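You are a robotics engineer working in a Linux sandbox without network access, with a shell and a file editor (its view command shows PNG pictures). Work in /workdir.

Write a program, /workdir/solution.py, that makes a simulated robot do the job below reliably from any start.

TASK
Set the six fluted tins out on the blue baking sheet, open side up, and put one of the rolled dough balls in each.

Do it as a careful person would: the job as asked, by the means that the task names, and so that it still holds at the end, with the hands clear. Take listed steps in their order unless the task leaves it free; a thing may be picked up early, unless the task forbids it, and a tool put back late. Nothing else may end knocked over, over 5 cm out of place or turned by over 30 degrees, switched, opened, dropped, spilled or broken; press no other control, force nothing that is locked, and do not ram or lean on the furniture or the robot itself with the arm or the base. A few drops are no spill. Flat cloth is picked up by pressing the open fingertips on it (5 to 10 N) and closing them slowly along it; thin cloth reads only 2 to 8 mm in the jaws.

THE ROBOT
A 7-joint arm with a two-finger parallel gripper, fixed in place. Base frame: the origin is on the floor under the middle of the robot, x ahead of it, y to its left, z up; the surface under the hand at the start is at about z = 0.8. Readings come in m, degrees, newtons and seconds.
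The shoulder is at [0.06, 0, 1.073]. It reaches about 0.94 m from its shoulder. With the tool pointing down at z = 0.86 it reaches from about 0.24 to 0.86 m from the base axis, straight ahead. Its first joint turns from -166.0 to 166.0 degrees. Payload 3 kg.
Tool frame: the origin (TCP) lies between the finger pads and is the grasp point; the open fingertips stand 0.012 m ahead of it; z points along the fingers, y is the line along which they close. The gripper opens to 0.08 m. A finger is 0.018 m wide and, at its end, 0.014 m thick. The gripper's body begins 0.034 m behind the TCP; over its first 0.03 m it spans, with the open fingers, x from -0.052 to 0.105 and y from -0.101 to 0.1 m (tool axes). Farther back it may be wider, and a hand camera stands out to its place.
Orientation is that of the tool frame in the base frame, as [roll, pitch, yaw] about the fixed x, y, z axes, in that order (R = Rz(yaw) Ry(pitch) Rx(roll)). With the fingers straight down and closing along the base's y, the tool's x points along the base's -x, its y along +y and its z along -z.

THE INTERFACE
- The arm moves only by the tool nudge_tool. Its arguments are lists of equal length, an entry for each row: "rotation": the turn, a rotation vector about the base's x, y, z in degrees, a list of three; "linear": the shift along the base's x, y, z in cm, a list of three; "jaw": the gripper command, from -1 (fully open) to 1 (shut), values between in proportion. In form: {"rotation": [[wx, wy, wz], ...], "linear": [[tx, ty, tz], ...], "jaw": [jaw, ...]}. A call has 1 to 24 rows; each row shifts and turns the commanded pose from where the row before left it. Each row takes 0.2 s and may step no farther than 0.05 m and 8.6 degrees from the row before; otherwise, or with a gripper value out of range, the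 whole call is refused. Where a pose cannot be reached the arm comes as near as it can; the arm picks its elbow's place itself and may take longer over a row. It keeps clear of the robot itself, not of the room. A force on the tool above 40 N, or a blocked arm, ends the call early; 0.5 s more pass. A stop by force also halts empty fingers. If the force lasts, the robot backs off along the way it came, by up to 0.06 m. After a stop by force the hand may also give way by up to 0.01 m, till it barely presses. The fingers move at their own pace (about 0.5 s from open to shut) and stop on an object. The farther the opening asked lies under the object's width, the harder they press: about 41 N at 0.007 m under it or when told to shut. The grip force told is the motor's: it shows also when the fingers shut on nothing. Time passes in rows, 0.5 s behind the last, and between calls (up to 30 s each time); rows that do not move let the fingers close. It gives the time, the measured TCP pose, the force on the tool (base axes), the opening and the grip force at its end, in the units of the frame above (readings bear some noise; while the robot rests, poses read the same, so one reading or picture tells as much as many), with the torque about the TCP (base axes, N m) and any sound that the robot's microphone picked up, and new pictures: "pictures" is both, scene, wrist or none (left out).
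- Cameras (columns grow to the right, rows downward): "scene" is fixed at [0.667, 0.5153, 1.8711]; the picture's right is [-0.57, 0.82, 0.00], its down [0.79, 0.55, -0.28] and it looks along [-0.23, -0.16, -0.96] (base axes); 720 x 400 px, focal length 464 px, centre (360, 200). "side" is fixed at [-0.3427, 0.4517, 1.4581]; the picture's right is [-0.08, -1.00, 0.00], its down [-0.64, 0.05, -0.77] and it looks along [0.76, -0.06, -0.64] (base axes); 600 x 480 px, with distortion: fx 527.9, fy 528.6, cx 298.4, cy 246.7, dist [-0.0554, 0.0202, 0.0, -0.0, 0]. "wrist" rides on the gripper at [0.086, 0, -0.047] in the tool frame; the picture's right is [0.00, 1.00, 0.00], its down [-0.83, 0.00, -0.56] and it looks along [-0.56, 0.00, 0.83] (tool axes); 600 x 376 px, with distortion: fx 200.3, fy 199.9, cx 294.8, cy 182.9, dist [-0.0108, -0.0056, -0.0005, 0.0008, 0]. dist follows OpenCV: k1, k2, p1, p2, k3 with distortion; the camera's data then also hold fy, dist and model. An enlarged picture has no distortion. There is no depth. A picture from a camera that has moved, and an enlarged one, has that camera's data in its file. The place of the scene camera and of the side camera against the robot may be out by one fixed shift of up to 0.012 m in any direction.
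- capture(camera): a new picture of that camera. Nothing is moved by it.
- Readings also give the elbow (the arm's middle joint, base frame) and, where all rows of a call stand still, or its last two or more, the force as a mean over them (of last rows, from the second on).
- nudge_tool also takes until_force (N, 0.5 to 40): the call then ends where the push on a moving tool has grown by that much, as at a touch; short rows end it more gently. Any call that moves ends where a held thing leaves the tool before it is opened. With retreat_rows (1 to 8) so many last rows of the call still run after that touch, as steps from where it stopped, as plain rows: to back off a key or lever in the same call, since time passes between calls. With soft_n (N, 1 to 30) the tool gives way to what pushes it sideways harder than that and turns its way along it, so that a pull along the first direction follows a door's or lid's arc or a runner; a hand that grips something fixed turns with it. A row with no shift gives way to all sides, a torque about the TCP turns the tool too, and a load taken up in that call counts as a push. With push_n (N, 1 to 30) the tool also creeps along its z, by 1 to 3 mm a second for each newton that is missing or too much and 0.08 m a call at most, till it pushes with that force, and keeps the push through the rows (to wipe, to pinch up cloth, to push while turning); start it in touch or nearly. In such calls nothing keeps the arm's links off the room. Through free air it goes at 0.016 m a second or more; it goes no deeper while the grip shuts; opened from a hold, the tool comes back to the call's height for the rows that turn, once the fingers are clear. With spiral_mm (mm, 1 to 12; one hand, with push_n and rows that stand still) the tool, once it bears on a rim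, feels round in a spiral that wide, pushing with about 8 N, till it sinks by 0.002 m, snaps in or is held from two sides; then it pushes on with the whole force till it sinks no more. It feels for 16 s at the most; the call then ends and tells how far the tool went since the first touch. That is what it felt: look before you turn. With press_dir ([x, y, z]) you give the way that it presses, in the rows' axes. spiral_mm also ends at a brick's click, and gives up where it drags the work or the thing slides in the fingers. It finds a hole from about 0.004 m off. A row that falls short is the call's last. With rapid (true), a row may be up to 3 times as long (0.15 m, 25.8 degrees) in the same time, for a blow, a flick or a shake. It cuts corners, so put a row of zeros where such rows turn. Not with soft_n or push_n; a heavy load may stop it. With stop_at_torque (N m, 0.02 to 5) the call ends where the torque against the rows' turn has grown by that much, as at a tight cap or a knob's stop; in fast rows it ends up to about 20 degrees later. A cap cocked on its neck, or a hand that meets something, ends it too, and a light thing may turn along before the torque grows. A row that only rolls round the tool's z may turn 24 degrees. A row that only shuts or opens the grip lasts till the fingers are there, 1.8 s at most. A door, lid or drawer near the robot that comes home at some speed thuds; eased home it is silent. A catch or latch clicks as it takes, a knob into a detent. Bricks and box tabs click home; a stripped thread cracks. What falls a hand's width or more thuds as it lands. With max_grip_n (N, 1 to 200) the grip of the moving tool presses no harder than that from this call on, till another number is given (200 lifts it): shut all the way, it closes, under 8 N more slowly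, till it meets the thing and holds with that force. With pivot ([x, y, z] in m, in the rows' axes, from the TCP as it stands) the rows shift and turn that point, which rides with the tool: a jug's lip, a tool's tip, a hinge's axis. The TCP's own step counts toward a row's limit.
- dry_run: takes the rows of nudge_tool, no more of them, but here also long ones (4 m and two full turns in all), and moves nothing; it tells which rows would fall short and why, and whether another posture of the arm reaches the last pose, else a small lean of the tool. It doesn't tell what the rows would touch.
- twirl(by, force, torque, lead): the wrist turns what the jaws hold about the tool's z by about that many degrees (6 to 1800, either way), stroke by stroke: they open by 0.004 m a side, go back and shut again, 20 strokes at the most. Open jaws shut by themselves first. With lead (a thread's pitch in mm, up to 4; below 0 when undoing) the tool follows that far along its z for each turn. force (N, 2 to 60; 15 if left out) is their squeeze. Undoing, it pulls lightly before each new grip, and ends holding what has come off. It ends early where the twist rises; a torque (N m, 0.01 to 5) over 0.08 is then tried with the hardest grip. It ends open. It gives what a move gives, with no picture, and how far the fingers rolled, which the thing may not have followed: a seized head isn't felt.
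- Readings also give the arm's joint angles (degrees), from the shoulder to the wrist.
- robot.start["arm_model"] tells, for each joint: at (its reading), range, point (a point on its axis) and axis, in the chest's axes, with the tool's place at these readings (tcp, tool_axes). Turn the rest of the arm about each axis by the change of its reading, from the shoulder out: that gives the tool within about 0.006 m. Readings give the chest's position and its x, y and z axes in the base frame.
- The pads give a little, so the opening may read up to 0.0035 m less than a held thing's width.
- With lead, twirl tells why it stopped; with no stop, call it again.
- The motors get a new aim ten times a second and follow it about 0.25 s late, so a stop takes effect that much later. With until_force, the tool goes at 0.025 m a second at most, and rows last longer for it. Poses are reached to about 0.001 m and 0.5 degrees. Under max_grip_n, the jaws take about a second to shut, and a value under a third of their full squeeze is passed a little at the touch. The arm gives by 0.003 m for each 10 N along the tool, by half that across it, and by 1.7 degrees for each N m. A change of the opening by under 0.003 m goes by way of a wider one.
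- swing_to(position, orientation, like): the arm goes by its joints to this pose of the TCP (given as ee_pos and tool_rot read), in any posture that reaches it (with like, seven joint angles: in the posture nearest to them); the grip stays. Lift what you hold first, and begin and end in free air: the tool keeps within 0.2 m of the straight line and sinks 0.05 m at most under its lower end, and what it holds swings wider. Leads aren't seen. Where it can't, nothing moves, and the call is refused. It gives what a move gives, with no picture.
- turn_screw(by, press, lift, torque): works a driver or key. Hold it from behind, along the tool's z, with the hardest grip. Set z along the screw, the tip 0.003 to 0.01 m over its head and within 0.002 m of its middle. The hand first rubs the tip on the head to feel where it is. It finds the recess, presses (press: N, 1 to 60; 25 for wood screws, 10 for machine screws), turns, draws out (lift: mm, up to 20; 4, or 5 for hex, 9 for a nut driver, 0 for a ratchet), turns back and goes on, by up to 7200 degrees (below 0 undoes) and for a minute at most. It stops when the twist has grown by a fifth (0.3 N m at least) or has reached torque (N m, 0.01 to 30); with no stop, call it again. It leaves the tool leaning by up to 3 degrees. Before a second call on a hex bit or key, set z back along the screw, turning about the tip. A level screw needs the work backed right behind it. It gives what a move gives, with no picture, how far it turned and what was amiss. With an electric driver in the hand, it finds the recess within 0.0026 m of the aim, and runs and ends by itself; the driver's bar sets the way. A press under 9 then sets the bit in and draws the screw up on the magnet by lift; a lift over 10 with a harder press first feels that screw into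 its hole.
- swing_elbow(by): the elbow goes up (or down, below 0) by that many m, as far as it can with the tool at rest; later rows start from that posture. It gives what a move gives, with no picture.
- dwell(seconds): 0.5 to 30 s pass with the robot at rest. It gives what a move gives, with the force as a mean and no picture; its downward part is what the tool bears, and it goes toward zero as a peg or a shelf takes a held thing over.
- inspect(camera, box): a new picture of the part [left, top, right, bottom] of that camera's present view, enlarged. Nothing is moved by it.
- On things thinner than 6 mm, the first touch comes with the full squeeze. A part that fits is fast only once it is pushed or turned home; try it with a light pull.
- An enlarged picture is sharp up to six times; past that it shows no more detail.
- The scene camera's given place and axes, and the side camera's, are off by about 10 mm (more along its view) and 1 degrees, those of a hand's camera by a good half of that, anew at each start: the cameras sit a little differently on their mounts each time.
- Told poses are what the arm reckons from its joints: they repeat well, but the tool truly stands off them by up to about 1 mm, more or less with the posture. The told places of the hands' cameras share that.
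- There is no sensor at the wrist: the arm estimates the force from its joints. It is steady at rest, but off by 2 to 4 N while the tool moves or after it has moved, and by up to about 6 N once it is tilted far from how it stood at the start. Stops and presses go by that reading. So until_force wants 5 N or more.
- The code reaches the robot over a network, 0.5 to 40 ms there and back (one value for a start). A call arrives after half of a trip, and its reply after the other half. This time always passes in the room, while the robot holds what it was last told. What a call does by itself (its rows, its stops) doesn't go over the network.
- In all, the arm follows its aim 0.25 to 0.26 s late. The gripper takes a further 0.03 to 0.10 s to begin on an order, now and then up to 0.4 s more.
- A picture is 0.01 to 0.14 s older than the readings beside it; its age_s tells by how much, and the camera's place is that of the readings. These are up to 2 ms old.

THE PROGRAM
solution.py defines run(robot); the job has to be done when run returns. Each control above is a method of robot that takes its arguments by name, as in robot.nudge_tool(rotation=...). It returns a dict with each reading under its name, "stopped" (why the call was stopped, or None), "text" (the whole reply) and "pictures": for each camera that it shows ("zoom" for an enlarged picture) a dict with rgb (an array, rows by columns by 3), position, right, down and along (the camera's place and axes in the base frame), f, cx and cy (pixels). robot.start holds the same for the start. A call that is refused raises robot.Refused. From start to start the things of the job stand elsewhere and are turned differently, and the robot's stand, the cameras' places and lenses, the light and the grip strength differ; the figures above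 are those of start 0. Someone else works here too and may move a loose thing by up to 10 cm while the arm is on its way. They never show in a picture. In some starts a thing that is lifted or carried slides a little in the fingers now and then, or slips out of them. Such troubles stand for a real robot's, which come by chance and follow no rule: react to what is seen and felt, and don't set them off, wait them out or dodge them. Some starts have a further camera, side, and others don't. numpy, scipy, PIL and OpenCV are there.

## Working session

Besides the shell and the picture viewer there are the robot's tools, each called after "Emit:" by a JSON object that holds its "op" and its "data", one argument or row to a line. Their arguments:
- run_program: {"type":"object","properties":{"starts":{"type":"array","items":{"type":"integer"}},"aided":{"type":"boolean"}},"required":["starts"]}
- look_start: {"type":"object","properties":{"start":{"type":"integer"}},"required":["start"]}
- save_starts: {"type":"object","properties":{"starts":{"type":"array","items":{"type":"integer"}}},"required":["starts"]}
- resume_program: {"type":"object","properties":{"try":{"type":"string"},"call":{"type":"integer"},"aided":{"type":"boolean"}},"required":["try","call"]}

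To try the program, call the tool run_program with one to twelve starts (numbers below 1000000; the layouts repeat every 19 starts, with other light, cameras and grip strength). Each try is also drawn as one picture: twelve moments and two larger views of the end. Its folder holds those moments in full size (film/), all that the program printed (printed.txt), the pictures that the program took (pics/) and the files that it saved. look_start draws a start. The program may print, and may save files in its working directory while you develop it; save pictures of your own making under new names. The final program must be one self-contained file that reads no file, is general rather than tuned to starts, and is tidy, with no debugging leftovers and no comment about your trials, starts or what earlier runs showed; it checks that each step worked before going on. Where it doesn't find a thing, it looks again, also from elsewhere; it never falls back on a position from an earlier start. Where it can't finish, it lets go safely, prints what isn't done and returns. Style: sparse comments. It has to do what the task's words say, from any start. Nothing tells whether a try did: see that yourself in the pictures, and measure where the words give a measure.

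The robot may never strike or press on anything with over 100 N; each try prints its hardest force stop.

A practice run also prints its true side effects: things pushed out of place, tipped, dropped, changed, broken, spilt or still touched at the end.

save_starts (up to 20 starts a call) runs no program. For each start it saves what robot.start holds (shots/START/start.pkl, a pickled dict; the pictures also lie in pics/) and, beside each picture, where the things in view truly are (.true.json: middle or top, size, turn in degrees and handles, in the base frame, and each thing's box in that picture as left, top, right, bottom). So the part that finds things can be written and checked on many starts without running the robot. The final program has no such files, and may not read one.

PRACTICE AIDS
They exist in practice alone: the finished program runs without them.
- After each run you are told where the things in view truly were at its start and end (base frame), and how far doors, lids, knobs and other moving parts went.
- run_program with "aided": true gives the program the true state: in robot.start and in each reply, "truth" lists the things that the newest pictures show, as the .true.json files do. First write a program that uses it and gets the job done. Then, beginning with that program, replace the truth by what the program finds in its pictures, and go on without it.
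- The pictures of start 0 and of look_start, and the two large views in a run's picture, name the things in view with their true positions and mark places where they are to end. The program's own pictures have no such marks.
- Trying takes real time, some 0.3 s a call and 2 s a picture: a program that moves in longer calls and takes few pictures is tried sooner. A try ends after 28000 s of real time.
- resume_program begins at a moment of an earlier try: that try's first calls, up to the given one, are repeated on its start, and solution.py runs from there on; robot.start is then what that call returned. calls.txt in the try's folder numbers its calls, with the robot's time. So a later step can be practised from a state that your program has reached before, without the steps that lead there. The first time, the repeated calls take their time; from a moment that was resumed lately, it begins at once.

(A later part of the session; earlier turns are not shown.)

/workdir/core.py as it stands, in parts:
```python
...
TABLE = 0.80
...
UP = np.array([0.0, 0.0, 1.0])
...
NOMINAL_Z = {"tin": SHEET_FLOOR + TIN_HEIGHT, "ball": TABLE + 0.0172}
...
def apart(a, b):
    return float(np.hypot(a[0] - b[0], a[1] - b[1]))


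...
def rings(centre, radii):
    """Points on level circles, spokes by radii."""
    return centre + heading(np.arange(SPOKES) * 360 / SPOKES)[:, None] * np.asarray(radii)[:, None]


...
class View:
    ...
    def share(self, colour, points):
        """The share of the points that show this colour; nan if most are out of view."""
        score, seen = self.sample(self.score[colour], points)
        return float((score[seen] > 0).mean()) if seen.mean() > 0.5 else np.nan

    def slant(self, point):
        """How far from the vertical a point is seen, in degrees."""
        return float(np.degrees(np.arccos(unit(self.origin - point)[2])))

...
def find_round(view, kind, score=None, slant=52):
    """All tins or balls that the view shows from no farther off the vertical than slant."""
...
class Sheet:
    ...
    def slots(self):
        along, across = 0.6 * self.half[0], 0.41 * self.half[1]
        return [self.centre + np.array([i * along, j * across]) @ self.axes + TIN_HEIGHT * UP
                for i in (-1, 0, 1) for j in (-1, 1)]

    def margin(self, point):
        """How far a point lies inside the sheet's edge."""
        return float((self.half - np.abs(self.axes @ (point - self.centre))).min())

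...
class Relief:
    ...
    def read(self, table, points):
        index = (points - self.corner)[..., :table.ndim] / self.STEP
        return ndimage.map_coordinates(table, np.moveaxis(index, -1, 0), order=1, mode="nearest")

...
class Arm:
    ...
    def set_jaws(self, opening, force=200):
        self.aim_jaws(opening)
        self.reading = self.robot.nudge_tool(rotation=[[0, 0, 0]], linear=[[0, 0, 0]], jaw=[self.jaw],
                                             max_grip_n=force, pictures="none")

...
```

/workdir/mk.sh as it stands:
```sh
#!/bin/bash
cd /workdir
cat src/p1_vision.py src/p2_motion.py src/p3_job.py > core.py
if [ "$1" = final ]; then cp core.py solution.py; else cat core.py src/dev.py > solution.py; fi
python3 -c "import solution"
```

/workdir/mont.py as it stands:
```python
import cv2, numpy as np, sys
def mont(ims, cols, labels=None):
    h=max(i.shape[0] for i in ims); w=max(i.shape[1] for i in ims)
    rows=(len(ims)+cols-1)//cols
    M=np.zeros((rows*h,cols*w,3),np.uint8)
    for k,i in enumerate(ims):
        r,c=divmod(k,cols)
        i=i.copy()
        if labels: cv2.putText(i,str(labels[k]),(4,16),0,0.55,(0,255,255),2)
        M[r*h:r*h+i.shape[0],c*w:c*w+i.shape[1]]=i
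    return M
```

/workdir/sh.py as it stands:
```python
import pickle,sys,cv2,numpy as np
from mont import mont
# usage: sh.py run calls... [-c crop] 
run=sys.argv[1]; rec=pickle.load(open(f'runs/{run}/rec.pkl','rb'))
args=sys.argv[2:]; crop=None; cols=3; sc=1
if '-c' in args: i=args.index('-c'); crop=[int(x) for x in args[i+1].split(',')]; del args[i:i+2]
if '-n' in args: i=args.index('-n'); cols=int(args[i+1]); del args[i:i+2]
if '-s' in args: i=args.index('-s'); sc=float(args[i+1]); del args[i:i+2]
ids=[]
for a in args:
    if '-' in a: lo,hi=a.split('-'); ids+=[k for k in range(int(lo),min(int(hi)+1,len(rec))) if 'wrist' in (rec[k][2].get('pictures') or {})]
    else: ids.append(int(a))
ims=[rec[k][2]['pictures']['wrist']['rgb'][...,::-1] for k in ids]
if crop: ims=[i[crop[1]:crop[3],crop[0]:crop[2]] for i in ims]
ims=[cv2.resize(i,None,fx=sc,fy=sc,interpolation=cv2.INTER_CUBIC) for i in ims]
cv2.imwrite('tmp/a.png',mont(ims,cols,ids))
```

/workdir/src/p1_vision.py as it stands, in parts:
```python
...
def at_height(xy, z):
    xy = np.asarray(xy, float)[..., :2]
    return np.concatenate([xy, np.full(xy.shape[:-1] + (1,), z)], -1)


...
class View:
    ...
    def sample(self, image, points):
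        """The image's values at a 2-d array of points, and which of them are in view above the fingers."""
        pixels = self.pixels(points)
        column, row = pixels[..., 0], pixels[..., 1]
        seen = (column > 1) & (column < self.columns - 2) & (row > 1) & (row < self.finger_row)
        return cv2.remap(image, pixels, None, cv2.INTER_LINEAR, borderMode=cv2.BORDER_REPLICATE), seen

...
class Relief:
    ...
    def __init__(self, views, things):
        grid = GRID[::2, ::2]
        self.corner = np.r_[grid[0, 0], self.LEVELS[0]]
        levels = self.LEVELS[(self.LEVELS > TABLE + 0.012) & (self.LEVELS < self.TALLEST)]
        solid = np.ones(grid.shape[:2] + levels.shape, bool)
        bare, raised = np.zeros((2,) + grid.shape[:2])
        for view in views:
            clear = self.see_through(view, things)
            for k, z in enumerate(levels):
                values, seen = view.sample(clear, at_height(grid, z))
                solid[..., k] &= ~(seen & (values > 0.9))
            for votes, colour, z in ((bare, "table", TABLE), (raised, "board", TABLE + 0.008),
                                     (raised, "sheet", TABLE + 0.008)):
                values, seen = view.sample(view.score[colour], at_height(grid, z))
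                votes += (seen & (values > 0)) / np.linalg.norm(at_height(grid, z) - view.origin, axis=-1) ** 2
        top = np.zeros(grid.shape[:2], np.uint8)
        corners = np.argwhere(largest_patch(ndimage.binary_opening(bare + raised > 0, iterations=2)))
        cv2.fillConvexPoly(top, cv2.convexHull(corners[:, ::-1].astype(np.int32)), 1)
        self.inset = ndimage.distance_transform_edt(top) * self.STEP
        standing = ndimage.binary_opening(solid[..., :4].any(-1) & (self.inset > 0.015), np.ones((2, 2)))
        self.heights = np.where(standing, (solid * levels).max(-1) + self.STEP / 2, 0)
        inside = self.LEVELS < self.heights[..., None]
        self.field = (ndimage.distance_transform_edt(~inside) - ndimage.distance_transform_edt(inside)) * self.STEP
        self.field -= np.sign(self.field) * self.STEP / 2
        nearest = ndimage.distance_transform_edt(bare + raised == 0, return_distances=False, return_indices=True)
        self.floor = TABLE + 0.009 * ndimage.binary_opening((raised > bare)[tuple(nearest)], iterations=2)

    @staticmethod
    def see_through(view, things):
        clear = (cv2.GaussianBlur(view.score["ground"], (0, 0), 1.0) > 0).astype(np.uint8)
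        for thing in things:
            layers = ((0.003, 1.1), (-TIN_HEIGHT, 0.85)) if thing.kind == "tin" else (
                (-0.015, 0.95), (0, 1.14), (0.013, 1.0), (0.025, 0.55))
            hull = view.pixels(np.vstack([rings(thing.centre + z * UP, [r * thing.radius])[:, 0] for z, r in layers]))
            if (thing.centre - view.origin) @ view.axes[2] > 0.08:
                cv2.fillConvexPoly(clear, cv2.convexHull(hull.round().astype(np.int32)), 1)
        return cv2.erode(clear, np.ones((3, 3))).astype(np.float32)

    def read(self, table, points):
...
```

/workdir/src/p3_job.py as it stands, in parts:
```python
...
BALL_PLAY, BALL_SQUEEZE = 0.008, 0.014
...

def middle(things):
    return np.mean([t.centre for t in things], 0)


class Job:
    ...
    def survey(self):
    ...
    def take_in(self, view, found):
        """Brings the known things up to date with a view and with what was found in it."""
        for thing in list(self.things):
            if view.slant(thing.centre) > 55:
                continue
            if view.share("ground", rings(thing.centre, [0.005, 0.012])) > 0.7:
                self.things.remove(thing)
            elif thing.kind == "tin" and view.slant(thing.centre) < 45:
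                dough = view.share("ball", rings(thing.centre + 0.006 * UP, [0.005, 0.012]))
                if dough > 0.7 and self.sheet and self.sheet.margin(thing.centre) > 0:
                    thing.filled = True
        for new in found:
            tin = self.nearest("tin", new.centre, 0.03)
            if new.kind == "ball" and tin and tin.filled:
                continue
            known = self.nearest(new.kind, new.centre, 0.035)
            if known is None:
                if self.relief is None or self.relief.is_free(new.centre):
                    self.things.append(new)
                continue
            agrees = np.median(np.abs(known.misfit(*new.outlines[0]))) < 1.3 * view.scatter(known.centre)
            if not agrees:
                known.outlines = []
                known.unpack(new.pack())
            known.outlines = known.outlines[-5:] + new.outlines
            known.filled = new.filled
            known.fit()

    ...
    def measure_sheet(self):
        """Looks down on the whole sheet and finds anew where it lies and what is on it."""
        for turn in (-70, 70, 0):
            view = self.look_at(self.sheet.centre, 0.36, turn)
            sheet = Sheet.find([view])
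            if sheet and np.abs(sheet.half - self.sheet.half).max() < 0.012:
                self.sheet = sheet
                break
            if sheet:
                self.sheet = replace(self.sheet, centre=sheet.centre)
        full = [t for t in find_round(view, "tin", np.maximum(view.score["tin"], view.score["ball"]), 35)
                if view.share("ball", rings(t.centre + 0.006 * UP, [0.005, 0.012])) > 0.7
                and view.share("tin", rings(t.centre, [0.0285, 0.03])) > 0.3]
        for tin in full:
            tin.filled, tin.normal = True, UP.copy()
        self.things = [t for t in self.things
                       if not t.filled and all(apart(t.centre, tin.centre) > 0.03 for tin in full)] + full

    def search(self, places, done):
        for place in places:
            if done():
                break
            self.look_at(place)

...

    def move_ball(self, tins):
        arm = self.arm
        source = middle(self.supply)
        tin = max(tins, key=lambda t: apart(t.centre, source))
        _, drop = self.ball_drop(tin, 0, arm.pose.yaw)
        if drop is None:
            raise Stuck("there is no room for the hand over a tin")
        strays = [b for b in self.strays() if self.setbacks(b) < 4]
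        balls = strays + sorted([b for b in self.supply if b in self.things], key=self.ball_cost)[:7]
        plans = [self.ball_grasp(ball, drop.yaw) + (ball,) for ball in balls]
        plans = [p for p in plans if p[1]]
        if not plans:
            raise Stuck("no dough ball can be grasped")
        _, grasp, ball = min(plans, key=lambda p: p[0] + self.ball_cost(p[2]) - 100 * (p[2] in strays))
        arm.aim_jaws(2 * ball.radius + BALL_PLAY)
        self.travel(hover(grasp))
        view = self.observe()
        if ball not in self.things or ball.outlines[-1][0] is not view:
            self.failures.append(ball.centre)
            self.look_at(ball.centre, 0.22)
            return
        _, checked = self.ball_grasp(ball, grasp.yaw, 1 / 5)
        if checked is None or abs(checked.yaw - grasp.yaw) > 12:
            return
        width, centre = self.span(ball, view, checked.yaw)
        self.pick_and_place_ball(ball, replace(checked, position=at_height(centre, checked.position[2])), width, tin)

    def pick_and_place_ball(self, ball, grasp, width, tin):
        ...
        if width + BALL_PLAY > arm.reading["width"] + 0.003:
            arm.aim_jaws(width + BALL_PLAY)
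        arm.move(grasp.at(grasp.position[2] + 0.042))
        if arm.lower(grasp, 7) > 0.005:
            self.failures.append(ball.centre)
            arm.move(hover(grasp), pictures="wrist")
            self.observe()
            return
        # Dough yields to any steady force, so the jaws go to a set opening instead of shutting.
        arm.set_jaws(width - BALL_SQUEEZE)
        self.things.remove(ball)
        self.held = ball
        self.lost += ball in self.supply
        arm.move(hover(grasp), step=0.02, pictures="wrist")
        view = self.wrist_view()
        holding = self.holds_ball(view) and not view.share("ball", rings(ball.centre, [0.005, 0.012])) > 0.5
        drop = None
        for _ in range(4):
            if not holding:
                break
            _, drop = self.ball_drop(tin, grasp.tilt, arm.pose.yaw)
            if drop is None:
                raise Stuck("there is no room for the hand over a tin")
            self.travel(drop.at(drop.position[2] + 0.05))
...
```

View /workdir/tmp/a.png

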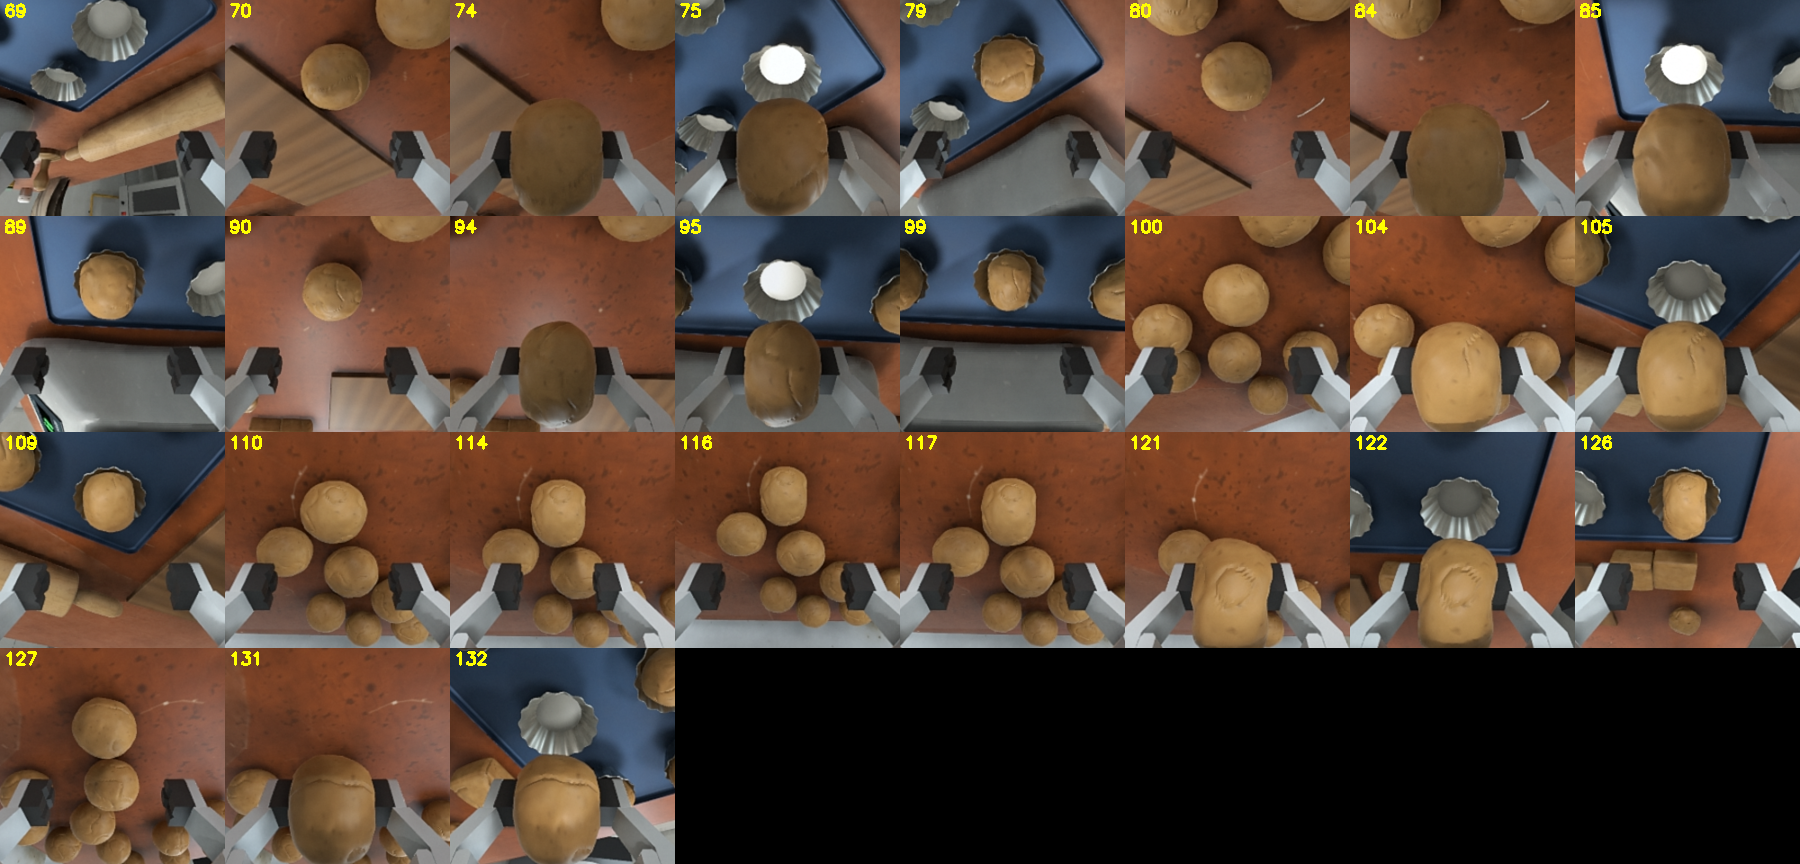

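```bash
cd /workdir && grep -E "#(73|74|83|84|93|94|103|104|112|113|114|120|130) " runs/009_start0/log.txt | cut -c1-190; python3 - <<'E'
import pickle
rec=pickle.load(open('/workdir/runs/009_start0/rec.pkl','rb'))
for k in (73,83,93,103,113,120,130): print(k,rec[k][1]['jaw'],round(rec[k][2]['t']-rec[k-1][2]['t'],2),(1-rec[k][1]['jaw'][0])*0.04)
print(rec[113][2]['text'])
E
ls runs/009_start0; head -c 600 runs/009_start0/calls.txt; ls runs/005_start0 runs/006_start0 runs/007_start8; cat runs/007_start8/printed.txt | head -40
```

```text
  #73 t=146.7 rows=1 [0.4593, 0.5356, 0.8186] w=0.0396 ff=1.1 F [-1.7, -0.7, -0.5] j7=50 {'max_grip_n': 200}  
  #74 t=148.1 rows=4 [0.4588, 0.5349, 0.8844] w=0.0394 ff=0.8 F [-1.6, 0.8, -1.4] j7=50 {'pictures': 'wrist'}  
  #83 t=163.5 rows=1 [0.3994, 0.5853, 0.8163] w=0.0409 ff=1.9 F [-0.7, 0.8, 3.7] j7=55 {'max_grip_n': 200}  
  #84 t=164.8 rows=4 [0.3999, 0.5853, 0.8829] w=0.0406 ff=1.5 F [-0.2, -0.1, -2.0] j7=55 {'pictures': 'wrist'}  
  #93 t=182.0 rows=1 [0.3435, 0.5442, 0.816] w=0.0330 ff=1.8 F [-1.4, -0.8, -0.3] j7=104 {'max_grip_n': 200}  
  #94 t=183.3 rows=4 [0.3435, 0.5436, 0.8836] w=0.0329 ff=0.7 F [-2.5, 0.6, -2.6] j7=104 {'pictures': 'wrist'}  
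  #103 t=203.0 rows=1 [0.2573, 0.5862, 0.8164] w=0.0399 ff=0.4 F [0.2, -0.8, 1.5] j7=-10 {'max_grip_n': 200}  
  #104 t=205.1 rows=4 [0.2553, 0.5859, 0.8844] w=0.0398 ff=0.1 F [-2.6, -0.3, -1.2] j7=-12 {'pictures': 'wrist'}  
  #112 t=220.6 rows=9 [0.3237, 0.6269, 0.8149] w=0.0628 ff=0.0 F [-2.1, -1.0, 0.6] j7=-58 {'until_force': 7}  
  #113 t=222.3 rows=1 [0.3233, 0.627, 0.8151] w=0.0374 ff=2.0 F [-1.7, -1.1, 0.6] j7=-58 {'max_grip_n': 200}  
  #114 t=224.1 rows=4 [0.3239, 0.6272, 0.8835] w=0.0393 ff=0.2 F [-1.1, 0.6, -1.9] j7=-59 {'pictures': 'wrist'}  
  #120 t=232.5 rows=1 [0.3248, 0.6265, 0.816] w=0.0307 ff=1.9 F [1.1, -1.3, 0.0] j7=-57 {'max_grip_n': 200} stopped in row 1: the held thing left the tool; the commanded pose is now the meas
  #130 t=251.8 rows=1 [0.3196, 0.6928, 0.8152] w=0.0379 ff=1.6 F [-1.5, -0.8, 1.3] j7=-117 {'max_grip_n': 200}  
73 [0.008603963809803883] 1.6 0.039655841447607844
83 [-0.01867698580973043] 1.0 0.04074707943238922
93 [0.17712724205581754] 0.9 0.0329149103177673
103 [0.0072942124127253205] 1.7 0.03970823150349099
113 [0.01588424981115355] 1.7 0.03936463000755386
120 [0.23276030607581177] 1.4 0.03068958775696753
130 [0.06147012975523802] 0.9 0.03754119480979048
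t: 222.3
ee_pos: [0.3233, 0.627, 0.8151]
tool_rot: [179.9, 0.1, -42.6]
contact_force: [-1.7, -1.1, 0.6]
mean force: [-1.6, -0.99, 0.67]
torque: [0.0, -0.18, 0.21]
width: 0.0374
finger_force: 2.0
joint angles: [49.1, 44.6, 20.7, 95.0, -20.6, 44.3, -58.2]
elbow: [0.2192, 0.228, 1.244]
joints allow a turn about the tool's z of: [210.0, -170.0]
chest position: [0.0001, 0.0001, 1.0729]
chest axes: [[1.0, 0.0, 0.0], [0.0, 1.0, 0.0], [0.0, 0.0, 1.0]]
calls.txt
film
film.png
log.txt
pics
printed.txt
rec.pkl
solution.py
1 3.5 s nudge_tool
2 7.2 s nudge_tool
3 9.2 s nudge_tool
4 12.4 s nudge_tool
5 15.7 s nudge_tool
6 18.1 s nudge_tool
7 21.4 s nudge_tool
8 35.4 s nudge_tool
9 36.5 s nudge_tool
10 38.7 s nudge_tool
11 40.6 s nudge_tool
12 41.7 s nudge_tool
13 45.3 s nudge_tool
14 46.0 s nudge_tool
15 47.8 s nudge_tool
16 49.4 s nudge_tool
17 50.5 s nudge_tool
18 54.7 s nudge_tool
19 56.6 s nudge_tool
20 58.7 s nudge_tool
21 60.6 s nudge_tool
22 62.3 s nudge_tool
23 64.3 s nudge_tool
24 65.2 s nudge_tool
25 67.0 s nudge_tool
26 67.9 s nudge_tool
27 68.8 s nudge_tool
28 71.9 s nudge_tool
29 73.2 s nudge_tool
30 runs/005_start0:
calls.txt
film
film.png
pics
printed.txt
solution.py

runs/006_start0:
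calls.txt
film
film.png
pics
printed.txt
solution.py

runs/007_start8:
calls.txt
film
film.png
pics
printed.txt
solution.py
air 200 0.9 [0.044, 0.044, 0.044]
air 200 1.1 [0.044, 0.044, 0.044]
air 200 0.9 [0.044, 0.044, 0.044]
air 200 0.9 [0.044, 0.044, 0.044]
air 2 2.4 [0.0448, 0.0448, 0.0448]
air 2 1.7 [0.0425, 0.0425, 0.0466]
air 2 1.7 [0.0429, 0.0437, 0.0437]
air 2 1.9 [0.0448, 0.0448, 0.0448]
air 5 1.7 [0.0429, 0.044, 0.044]
air 5 1.7 [0.044, 0.044, 0.044]
air 5 1.7 [0.0433, 0.0433, 0.0433]
air 5 2.5 [0.0444, 0.0444, 0.0444]
===== [0.493, 0.5] d 0.0548 target 0.0448 C
 pre 0.0485 dz=4.7 f=0.3 
 grip 0.0425 dz=4.5 f=1.2 
 2 0.0448 dz=4.4 f=0.7 
 lift 0.0448 dz=1.9 f=0.7 
 back 0.0448 dz=1.8 f=0.5 
 wait 0.0448 dz=1.8 f=0.7 
===== [0.378, 0.51] d 0.047 target 0.037 D
 grip 0.0281 dz=3.2 f=3.8 
 2 0.0374 dz=2.3 f=0.0 
 lift 0.0374 dz=-41.7 f=0.0 
 back 0.0374 dz=-56.1 f=0.0 
 wait 0.0374 dz=-56.3 f=0.0 
===== [0.434, 0.551] d 0.0564 target 0.0464 A
 grip 0.0466 dz=5.7 f=0.5 
 2 0.0466 dz=5.6 f=0.6 
 lift 0.0466 dz=2.5 f=0.3 
 back 0.0466 dz=0.8 f=0.5 
 wait 0.0466 dz=-0.5 f=0.3 
===== [0.358, 0.592] d 0.052 target 0.042 B
 grip 0.0455 dz=2.9 f=0.1 STOP
 2 0.0425 dz=3.7 f=0.1 
 lift 0.0425 dz=-39.8 f=0.1 
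 back 0.0425 dz=-54.8 f=0.1 
 wait 0.0425 dz=-55.1 f=0.0 
===== [0.212, 0.628] d 0.0542 target 0.0442 C
 pre 0.0481 dz=4.6 f=1.5 
 grip 0.0422 dz=5.3 f=1.2 
```

```bash
cd /workdir && python3 - <<'E'
s=open('src/p3_job.py').read()
a=s.index("        full = [t for t in find_round"); b=s.index("    def search(self")
s=s[:a]+'''        self.things = [t for t in self.things if not t.filled or shows_dough(view, t)]
        for tin in find_round(view, "tin", -view.score["sheet"], 35):
            if shows_dough(view, tin) and abs(tin.centre[2] - NOMINAL_Z["tin"]) < 0.012:
                self.things = [t for t in self.things if apart(t.centre, tin.centre) > 0.03]
                self.things.append(replace(tin, filled=True, normal=UP))

'''+s[b:]
s=s.replace('''def middle(things):''','''def shows_dough(view, thing):
    return view.share("ball", rings(thing.centre + 0.006 * UP, [0.005, 0.012])) > 0.7


def middle(things):''')
s=s.replace('''            elif thing.kind == "tin" and view.slant(thing.centre) < 45:
                dough = view.share("ball", rings(thing.centre + 0.006 * UP, [0.005, 0.012]))
                if dough > 0.7 and self.sheet and self.sheet.margin(thing.centre) > 0:
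                    thing.filled = True
''','''            elif thing.kind == "tin" and self.relief and view.slant(thing.centre) < 42 and shows_dough(view, thing):
                thing.filled = True
''')
s=s.replace('''        # Dough yields to any steady force, so the jaws go to a set opening instead of shutting.
        arm.set_jaws(width - BALL_SQUEEZE)
''','''        self.squeeze(width - BALL_SQUEEZE)
''')
s=s.replace('''not view.share("ball", rings(ball.centre, [0.005, 0.012])) > 0.5''','not shows_dough(view, ball)')
s=s.replace('''    def move_ball(self, tins):''','''    def squeeze(self, opening):
        """Dough yields to any steady force, so the jaws go to a set opening, and on if they sit loose there."""
        for _ in range(4):
            self.arm.set_jaws(opening)
            reached, force = self.arm.reading["width"], self.arm.reading["finger_force"]
            if reached > opening + 0.001:
                continue
            if reached > opening - 0.001 and force > 0.6 or reached < 0.026:
                break
            opening = min(reached - 0.001, opening - 0.0032)

    def move_ball(self, tins):''')
open('src/p3_job.py','w').write(s)
E
./mk.sh
cat > replay.py <<'E'
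import pickle,sys,numpy as np,cv2,time
import core
from core import *
from mont import mont
class Replay:
    class Refused(Exception): pass
    def __init__(s,run):
        s.rec=pickle.load(open(f'runs/{run}/rec.pkl','rb')); s.start=s.rec[0][2]; s.n=0
    def __getattr__(s,name):
        def call(**k):
            s.n+=1; assert s.rec[s.n][0]==name,(s.n,name,s.rec[s.n][0]); return s.rec[s.n][2]
        return call
def draw(job):
    R=job.relief
    h=np.where(R.heights>0,R.heights,R.floor)-TABLE
    I=cv2.applyColorMap((np.sqrt(np.clip(h/0.15,0,1))*255).astype(np.uint8),cv2.COLORMAP_TURBO); I[R.inset==0]=90
    I=cv2.resize(I,None,fx=3,fy=3,interpolation=cv2.INTER_NEAREST)
    px=lambda p:(int((p[1]-R.corner[1])/R.STEP*3+1.5),int((p[0]-R.corner[0])/R.STEP*3+1.5))
    for t in job.things: cv2.circle(I,px(t.centre),int(t.radius/R.STEP*3),(255,255,255) if t.kind=='tin' else (0,200,255),1)
    for sl in job.sheet.slots(): cv2.circle(I,px(sl),3,(255,0,255),-1)
    c=np.mean([px(t.centre) for t in job.things if t.kind=='tin'],0).astype(int)
    I=cv2.copyMakeBorder(I,300,300,300,300,cv2.BORDER_CONSTANT)
    return I[c[1]+300-260:c[1]+300+200,c[0]+300-300:c[0]+300+300]
if __name__=='__main__':
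    ims=[]
    for run in sys.argv[1:]:
        t0=time.time(); job=Job(Replay(run)); job.survey(); ims.append(draw(job)); print(run,time.time()-t0)
    cv2.imwrite('tmp/a.png',mont(ims,min(3,len(ims)),sys.argv[1:]))
E
python3 replay.py 009_start0; cp tmp/a.png tmp/b.png; python3 sh.py 009_start0 1-7 137 -n 4 -s 0.75
```

```text
009_start0 6.443126440048218Traceback (most recent call last):
  File "/workdir/sh.py", line 13, in <module>
    ims=[rec[k][2]['pictures']['wrist']['rgb'][...,::-1] for k in ids]
         ~~~~~~~~~~~~~~~~~~~~~^^^^^^^^^
KeyError: 'wrist'
```

View /workdir/tmp/b.png

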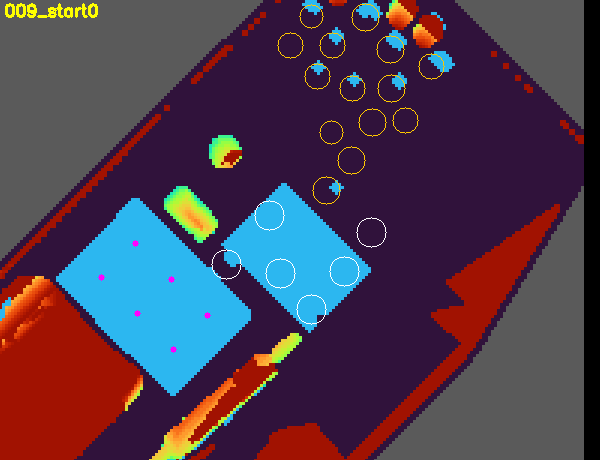

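View /workdir/tmp/a.png

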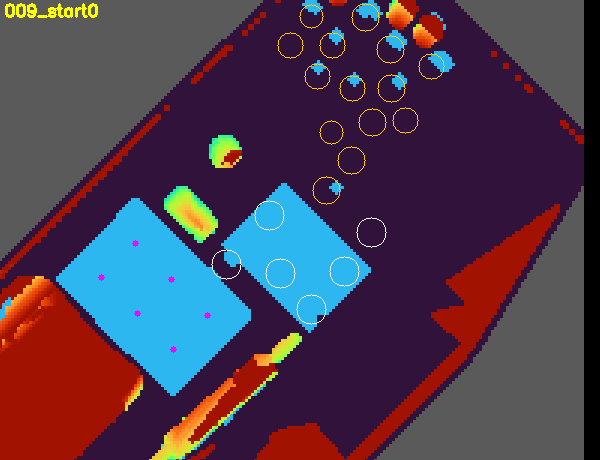

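```bash
cd /workdir && python3 - <<'E'
s=open('src/p1_vision.py').read()
s=s.replace('''            clear = self.see_through(view, things)
''','''            covered = self.cover(view, things)
            clear = (cv2.GaussianBlur(view.score["ground"], (0, 0), 1.0) > 0) | covered
            clear = cv2.erode(clear.astype(np.float32), np.ones((3, 3)))
''')
s=s.replace("view.sample(view.score[colour], at_height(grid, z))","view.sample(view.score[colour] - covered, at_height(grid, z))")
s=s.replace('''        standing = ndimage.binary_opening(solid[..., :4].any(-1) & (self.inset > 0.015), np.ones((2, 2)))
        self.heights = np.where(standing, (solid * levels).max(-1) + self.STEP / 2, 0)
''','''        standing = ndimage.binary_opening(solid[..., :4].any(-1) & (self.inset > 0.03), np.ones((2, 2)))
        solid[..., 4:] = np.logical_and.accumulate(solid[..., 3:], -1)[..., 1:]
        self.heights = np.where(standing, (solid * levels).max(-1) + self.STEP / 2, 0)
''')
s=s.replace('''    def see_through(view, things):
        clear = (cv2.GaussianBlur(view.score["ground"], (0, 0), 1.0) > 0).astype(np.uint8)
''','''    def cover(view, things):
        """The pixels that the tins and balls take up."""
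        covered = np.zeros((view.rows, view.columns), np.uint8)
''').replace("cv2.fillConvexPoly(clear, cv2.convexHull(hull","cv2.fillConvexPoly(covered, cv2.convexHull(hull").replace('''        return cv2.erode(clear, np.ones((3, 3))).astype(np.float32)
''','''        return covered > 0
''')
open('src/p1_vision.py','w').write(s)
E
./mk.sh; python3 replay.py 009_start0
```

```text
009_start0 6.5116870403289795
```

Emit:
{"op": "run_program", "data": {
  "starts": [4,9,13,12]
}}

```text
start 4: the program ran to its end; ended at 198 s after 124 calls; force stops 0; side effects: none; picture: runs/010_start4/film.png
truly, at the start (base frame, m): blue baking sheet middle [0.72, 0.18, 0.804], turned -44.0 degrees; fluted tin middle [0.565, 0.468, 0.82], turned -48.0 degrees; fluted tin middle [0.508, 0.367, 0.812], turned -50.0 degrees; fluted tin middle [0.63, 0.527, 0.82], turned -48.0 degrees; fluted tin middle [0.693, 0.458, 0.82], turned -48.0 degrees; fluted tin middle [0.681, 0.608, 0.82], turned 50.0 degrees; fluted tin middle [0.758, 0.517, 0.82], turned -48.0 degrees; dough ball middle [0.39, 0.694, 0.818]; dough ball middle [0.393, 0.627, 0.819]; dough ball middle [0.469, 0.587, 0.82]; dough ball middle [0.529, 0.536, 0.82]; dough ball middle [0.281, 0.747, 0.819]; dough ball middle [0.325, 0.666, 0.82]; dough ball middle [0.413, 0.545, 0.817]; dough ball middle [0.209, 0.741, 0.819]; dough ball middle [0.247, 0.663, 0.82]
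truly, at the end (base frame, m): blue baking sheet middle [0.72, 0.18, 0.804], turned -44.0 degrees; fluted tin middle [0.683, 0.075, 0.816], turned -74.0 degrees; fluted tin middle [0.508, 0.367, 0.812], turned -50.0 degrees; fluted tin middle [0.755, 0.147, 0.816], turned -49.0 degrees; fluted tin middle [0.615, 0.141, 0.816], turned -55.0 degrees; fluted tin middle [0.681, 0.608, 0.82], turned 50.0 degrees; fluted tin middle [0.758, 0.517, 0.82], turned -48.0 degrees; dough ball middle [0.39, 0.694, 0.818]; dough ball middle [0.393, 0.627, 0.819]; dough ball middle [0.469, 0.587, 0.82]; dough ball middle [0.529, 0.536, 0.82]; dough ball middle [0.281, 0.747, 0.819]; dough ball middle [0.325, 0.666, 0.82]; dough ball middle [0.413, 0.545, 0.817]; dough ball middle [0.209, 0.741, 0.819]; dough ball middle [0.247, 0.663, 0.82]
Not finished: 3 of 6 tins are on the sheet, 0 with a ball.
calls 124 tin 3/45 ball 0/0 looks 42 real 366s

start 9: the program ran to its end; ended at 305 s after 162 calls; force stops 0; side effects: none; picture: runs/010_start9/film.png
truly, at the start (base frame, m): blue baking sheet middle [0.707, 0.156, 0.804], turned -45.0 degrees; fluted tin middle [0.495, 0.374, 0.816], turned 74.0 degrees; fluted tin middle [0.614, 0.318, 0.82], turned -67.0 degrees; fluted tin middle [0.629, 0.506, 0.82], turned 134.0 degrees; fluted tin middle [0.527, 0.59, 0.812], turned 144.0 degrees; fluted tin middle [0.67, 0.583, 0.818], turned -43.0 degrees; fluted tin middle [0.723, 0.47, 0.82], turned -45.0 degrees; dough ball middle [0.355, 0.658, 0.818]; dough ball middle [0.358, 0.592, 0.819]; dough ball middle [0.434, 0.551, 0.82]; dough ball middle [0.493, 0.5, 0.82]; dough ball middle [0.246, 0.711, 0.819]; dough ball middle [0.29, 0.63, 0.82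]; dough ball middle [0.378, 0.51, 0.817]; dough ball middle [0.174, 0.705, 0.819]; dough ball middle [0.212, 0.628, 0.82]
truly, at the end (base frame, m): blue baking sheet middle [0.707, 0.156, 0.804], turned -45.0 degrees; fluted tin middle [0.675, 0.191, 0.816], turned 58.0 degrees; fluted tin middle [0.669, 0.054, 0.816], turned -122.0 degrees; fluted tin middle [0.741, 0.124, 0.816], turned 149.0 degrees; fluted tin middle [0.603, 0.119, 0.816], turned 130.0 degrees; fluted tin middle [0.755, 0.253, 0.816], turned -141.0 degrees; fluted tin middle [0.813, 0.195, 0.816], turned -92.0 degrees; dough ball middle [0.602, 0.119, 0.829]; dough ball middle [0.755, 0.252, 0.834]; dough ball middle [0.813, 0.195, 0.833]; dough ball middle [0.709, 0.296, 0.828]; dough ball middle [0.246, 0.711, 0.819]; dough ball middle [0.29, 0.63, 0.82]; dough ball middle [0.67, 0.054, 0.827]; dough ball middle [0.174, 0.705, 0.819]; dough ball middle [0.212, 0.628, 0.82]
calls 162 tin 6/6 ball 9/9 looks 6 real 841s

start 13: the program ran to its end; ended at 397 s after 222 calls; force stops 0; side effects: none; picture: runs/010_start13/film.png
truly, at the start (base frame, m): blue baking sheet middle [0.742, 0.203, 0.804], turned -42.0 degrees; fluted tin middle [0.567, 0.63, 0.812], turned 35.0 degrees; fluted tin middle [0.595, 0.395, 0.82], turned 70.0 degrees; fluted tin middle [0.629, 0.509, 0.82], turned -45.0 degrees; fluted tin middle [0.696, 0.443, 0.82], turned -45.0 degrees; fluted tin middle [0.691, 0.555, 0.82], turned -134.0 degrees; fluted tin middle [0.758, 0.505, 0.82], turned -45.0 degrees; dough ball middle [0.39, 0.694, 0.818]; dough ball middle [0.393, 0.627, 0.819]; dough ball middle [0.469, 0.587, 0.82]; dough ball middle [0.529, 0.536, 0.82]; dough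 ball middle [0.281, 0.747, 0.819]; dough ball middle [0.325, 0.666, 0.82]; dough ball middle [0.413, 0.545, 0.817]; dough ball middle [0.209, 0.741, 0.819]; dough ball middle [0.247, 0.663, 0.82]
truly, at the end (base frame, m): blue baking sheet middle [0.742, 0.203, 0.804], turned -42.0 degrees; fluted tin middle [0.846, 0.247, 0.816], turned -23.0 degrees; fluted tin middle [0.708, 0.097, 0.816], turned 72.0 degrees; fluted tin middle [0.637, 0.161, 0.816], turned -51.0 degrees; fluted tin middle [0.778, 0.171, 0.816], turned -72.0 degrees; fluted tin middle [0.707, 0.235, 0.816], turned 170.0 degrees; fluted tin middle [0.776, 0.31, 0.816], turned -120.0 degrees; dough ball middle [0.391, 0.693, 0.819]; dough ball middle [0.776, 0.31, 0.828]; dough ball middle [0.846, 0.247, 0.833]; dough ball middle [0.708, 0.097, 0.831]; dough ball middle [0.281, 0.747, 0.819]; dough ball middle [0.313, 0.656, 0.823]; dough ball middle [0.778, 0.17, 0.827]; dough ball middle [0.209, 0.741, 0.819]; dough ball middle [0.247, 0.663, 0.82]
calls 222 tin 6/11 ball 13/19 looks 19 real 1266s

start 12: the program ran to its end; ended at 261 s after 141 calls; force stops 0; side effects: none; picture: runs/010_start12/film.png
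truly, at the start (base frame, m): blue baking sheet middle [0.51, -0.39, 0.804], turned -90.0 degrees; fluted tin middle [0.687, 0.035, 0.812], turned 15.0 degrees; fluted tin middle [0.539, -0.077, 0.82], turned -179.0 degrees; fluted tin middle [0.566, -0.247, 0.812], turned -24.0 degrees; fluted tin middle [0.655, -0.179, 0.82], turned -90.0 degrees; fluted tin middle [0.743, -0.085, 0.82], turned -90.0 degrees; fluted tin middle [0.762, -0.183, 0.82], turned 28.0 degrees; dough ball middle [0.616, 0.215, 0.818]; dough ball middle [0.572, 0.165, 0.819]; dough ball middle [0.597, 0.083, 0.82]; dough ball middle [0.603, 0.005, 0.82]; dough ball middle [0.577, 0.329, 0.819]; dough ball middle [0.551, 0.241, 0.82]; dough ball middle [0.528, 0.093, 0.817]; dough ball middle [0.522, 0.376, 0.819]; dough ball middle [0.493, 0.294, 0.82]
truly, at the end (base frame, m): blue baking sheet middle [0.51, -0.39, 0.804], turned -90.0 degrees; fluted tin middle [0.612, -0.341, 0.816], turned 27.0 degrees; fluted tin middle [0.408, -0.342, 0.816], turned 175.0 degrees; fluted tin middle [0.509, -0.342, 0.816], turned -26.0 degrees; fluted tin middle [0.409, -0.438, 0.816], turned -90.0 degrees; fluted tin middle [0.609, -0.435, 0.816], turned -90.0 degrees; fluted tin middle [0.508, -0.437, 0.816], turned 28.0 degrees; dough ball middle [0.509, -0.341, 0.829]; dough ball middle [0.408, -0.342, 0.828]; dough ball middle [0.409, -0.438, 0.833]; dough ball middle [0.61, -0.438, 0.836]; dough ball middle [0.577, 0.329, 0.819]; dough ball middle [0.551, 0.241, 0.82]; dough ball middle [0.508, -0.438, 0.827]; dough ball middle [0.522, 0.376, 0.819]; dough ball middle [0.493, 0.294, 0.82]
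calls 141 tin 6/6 ball 7/7 looks 1 real 703s
```

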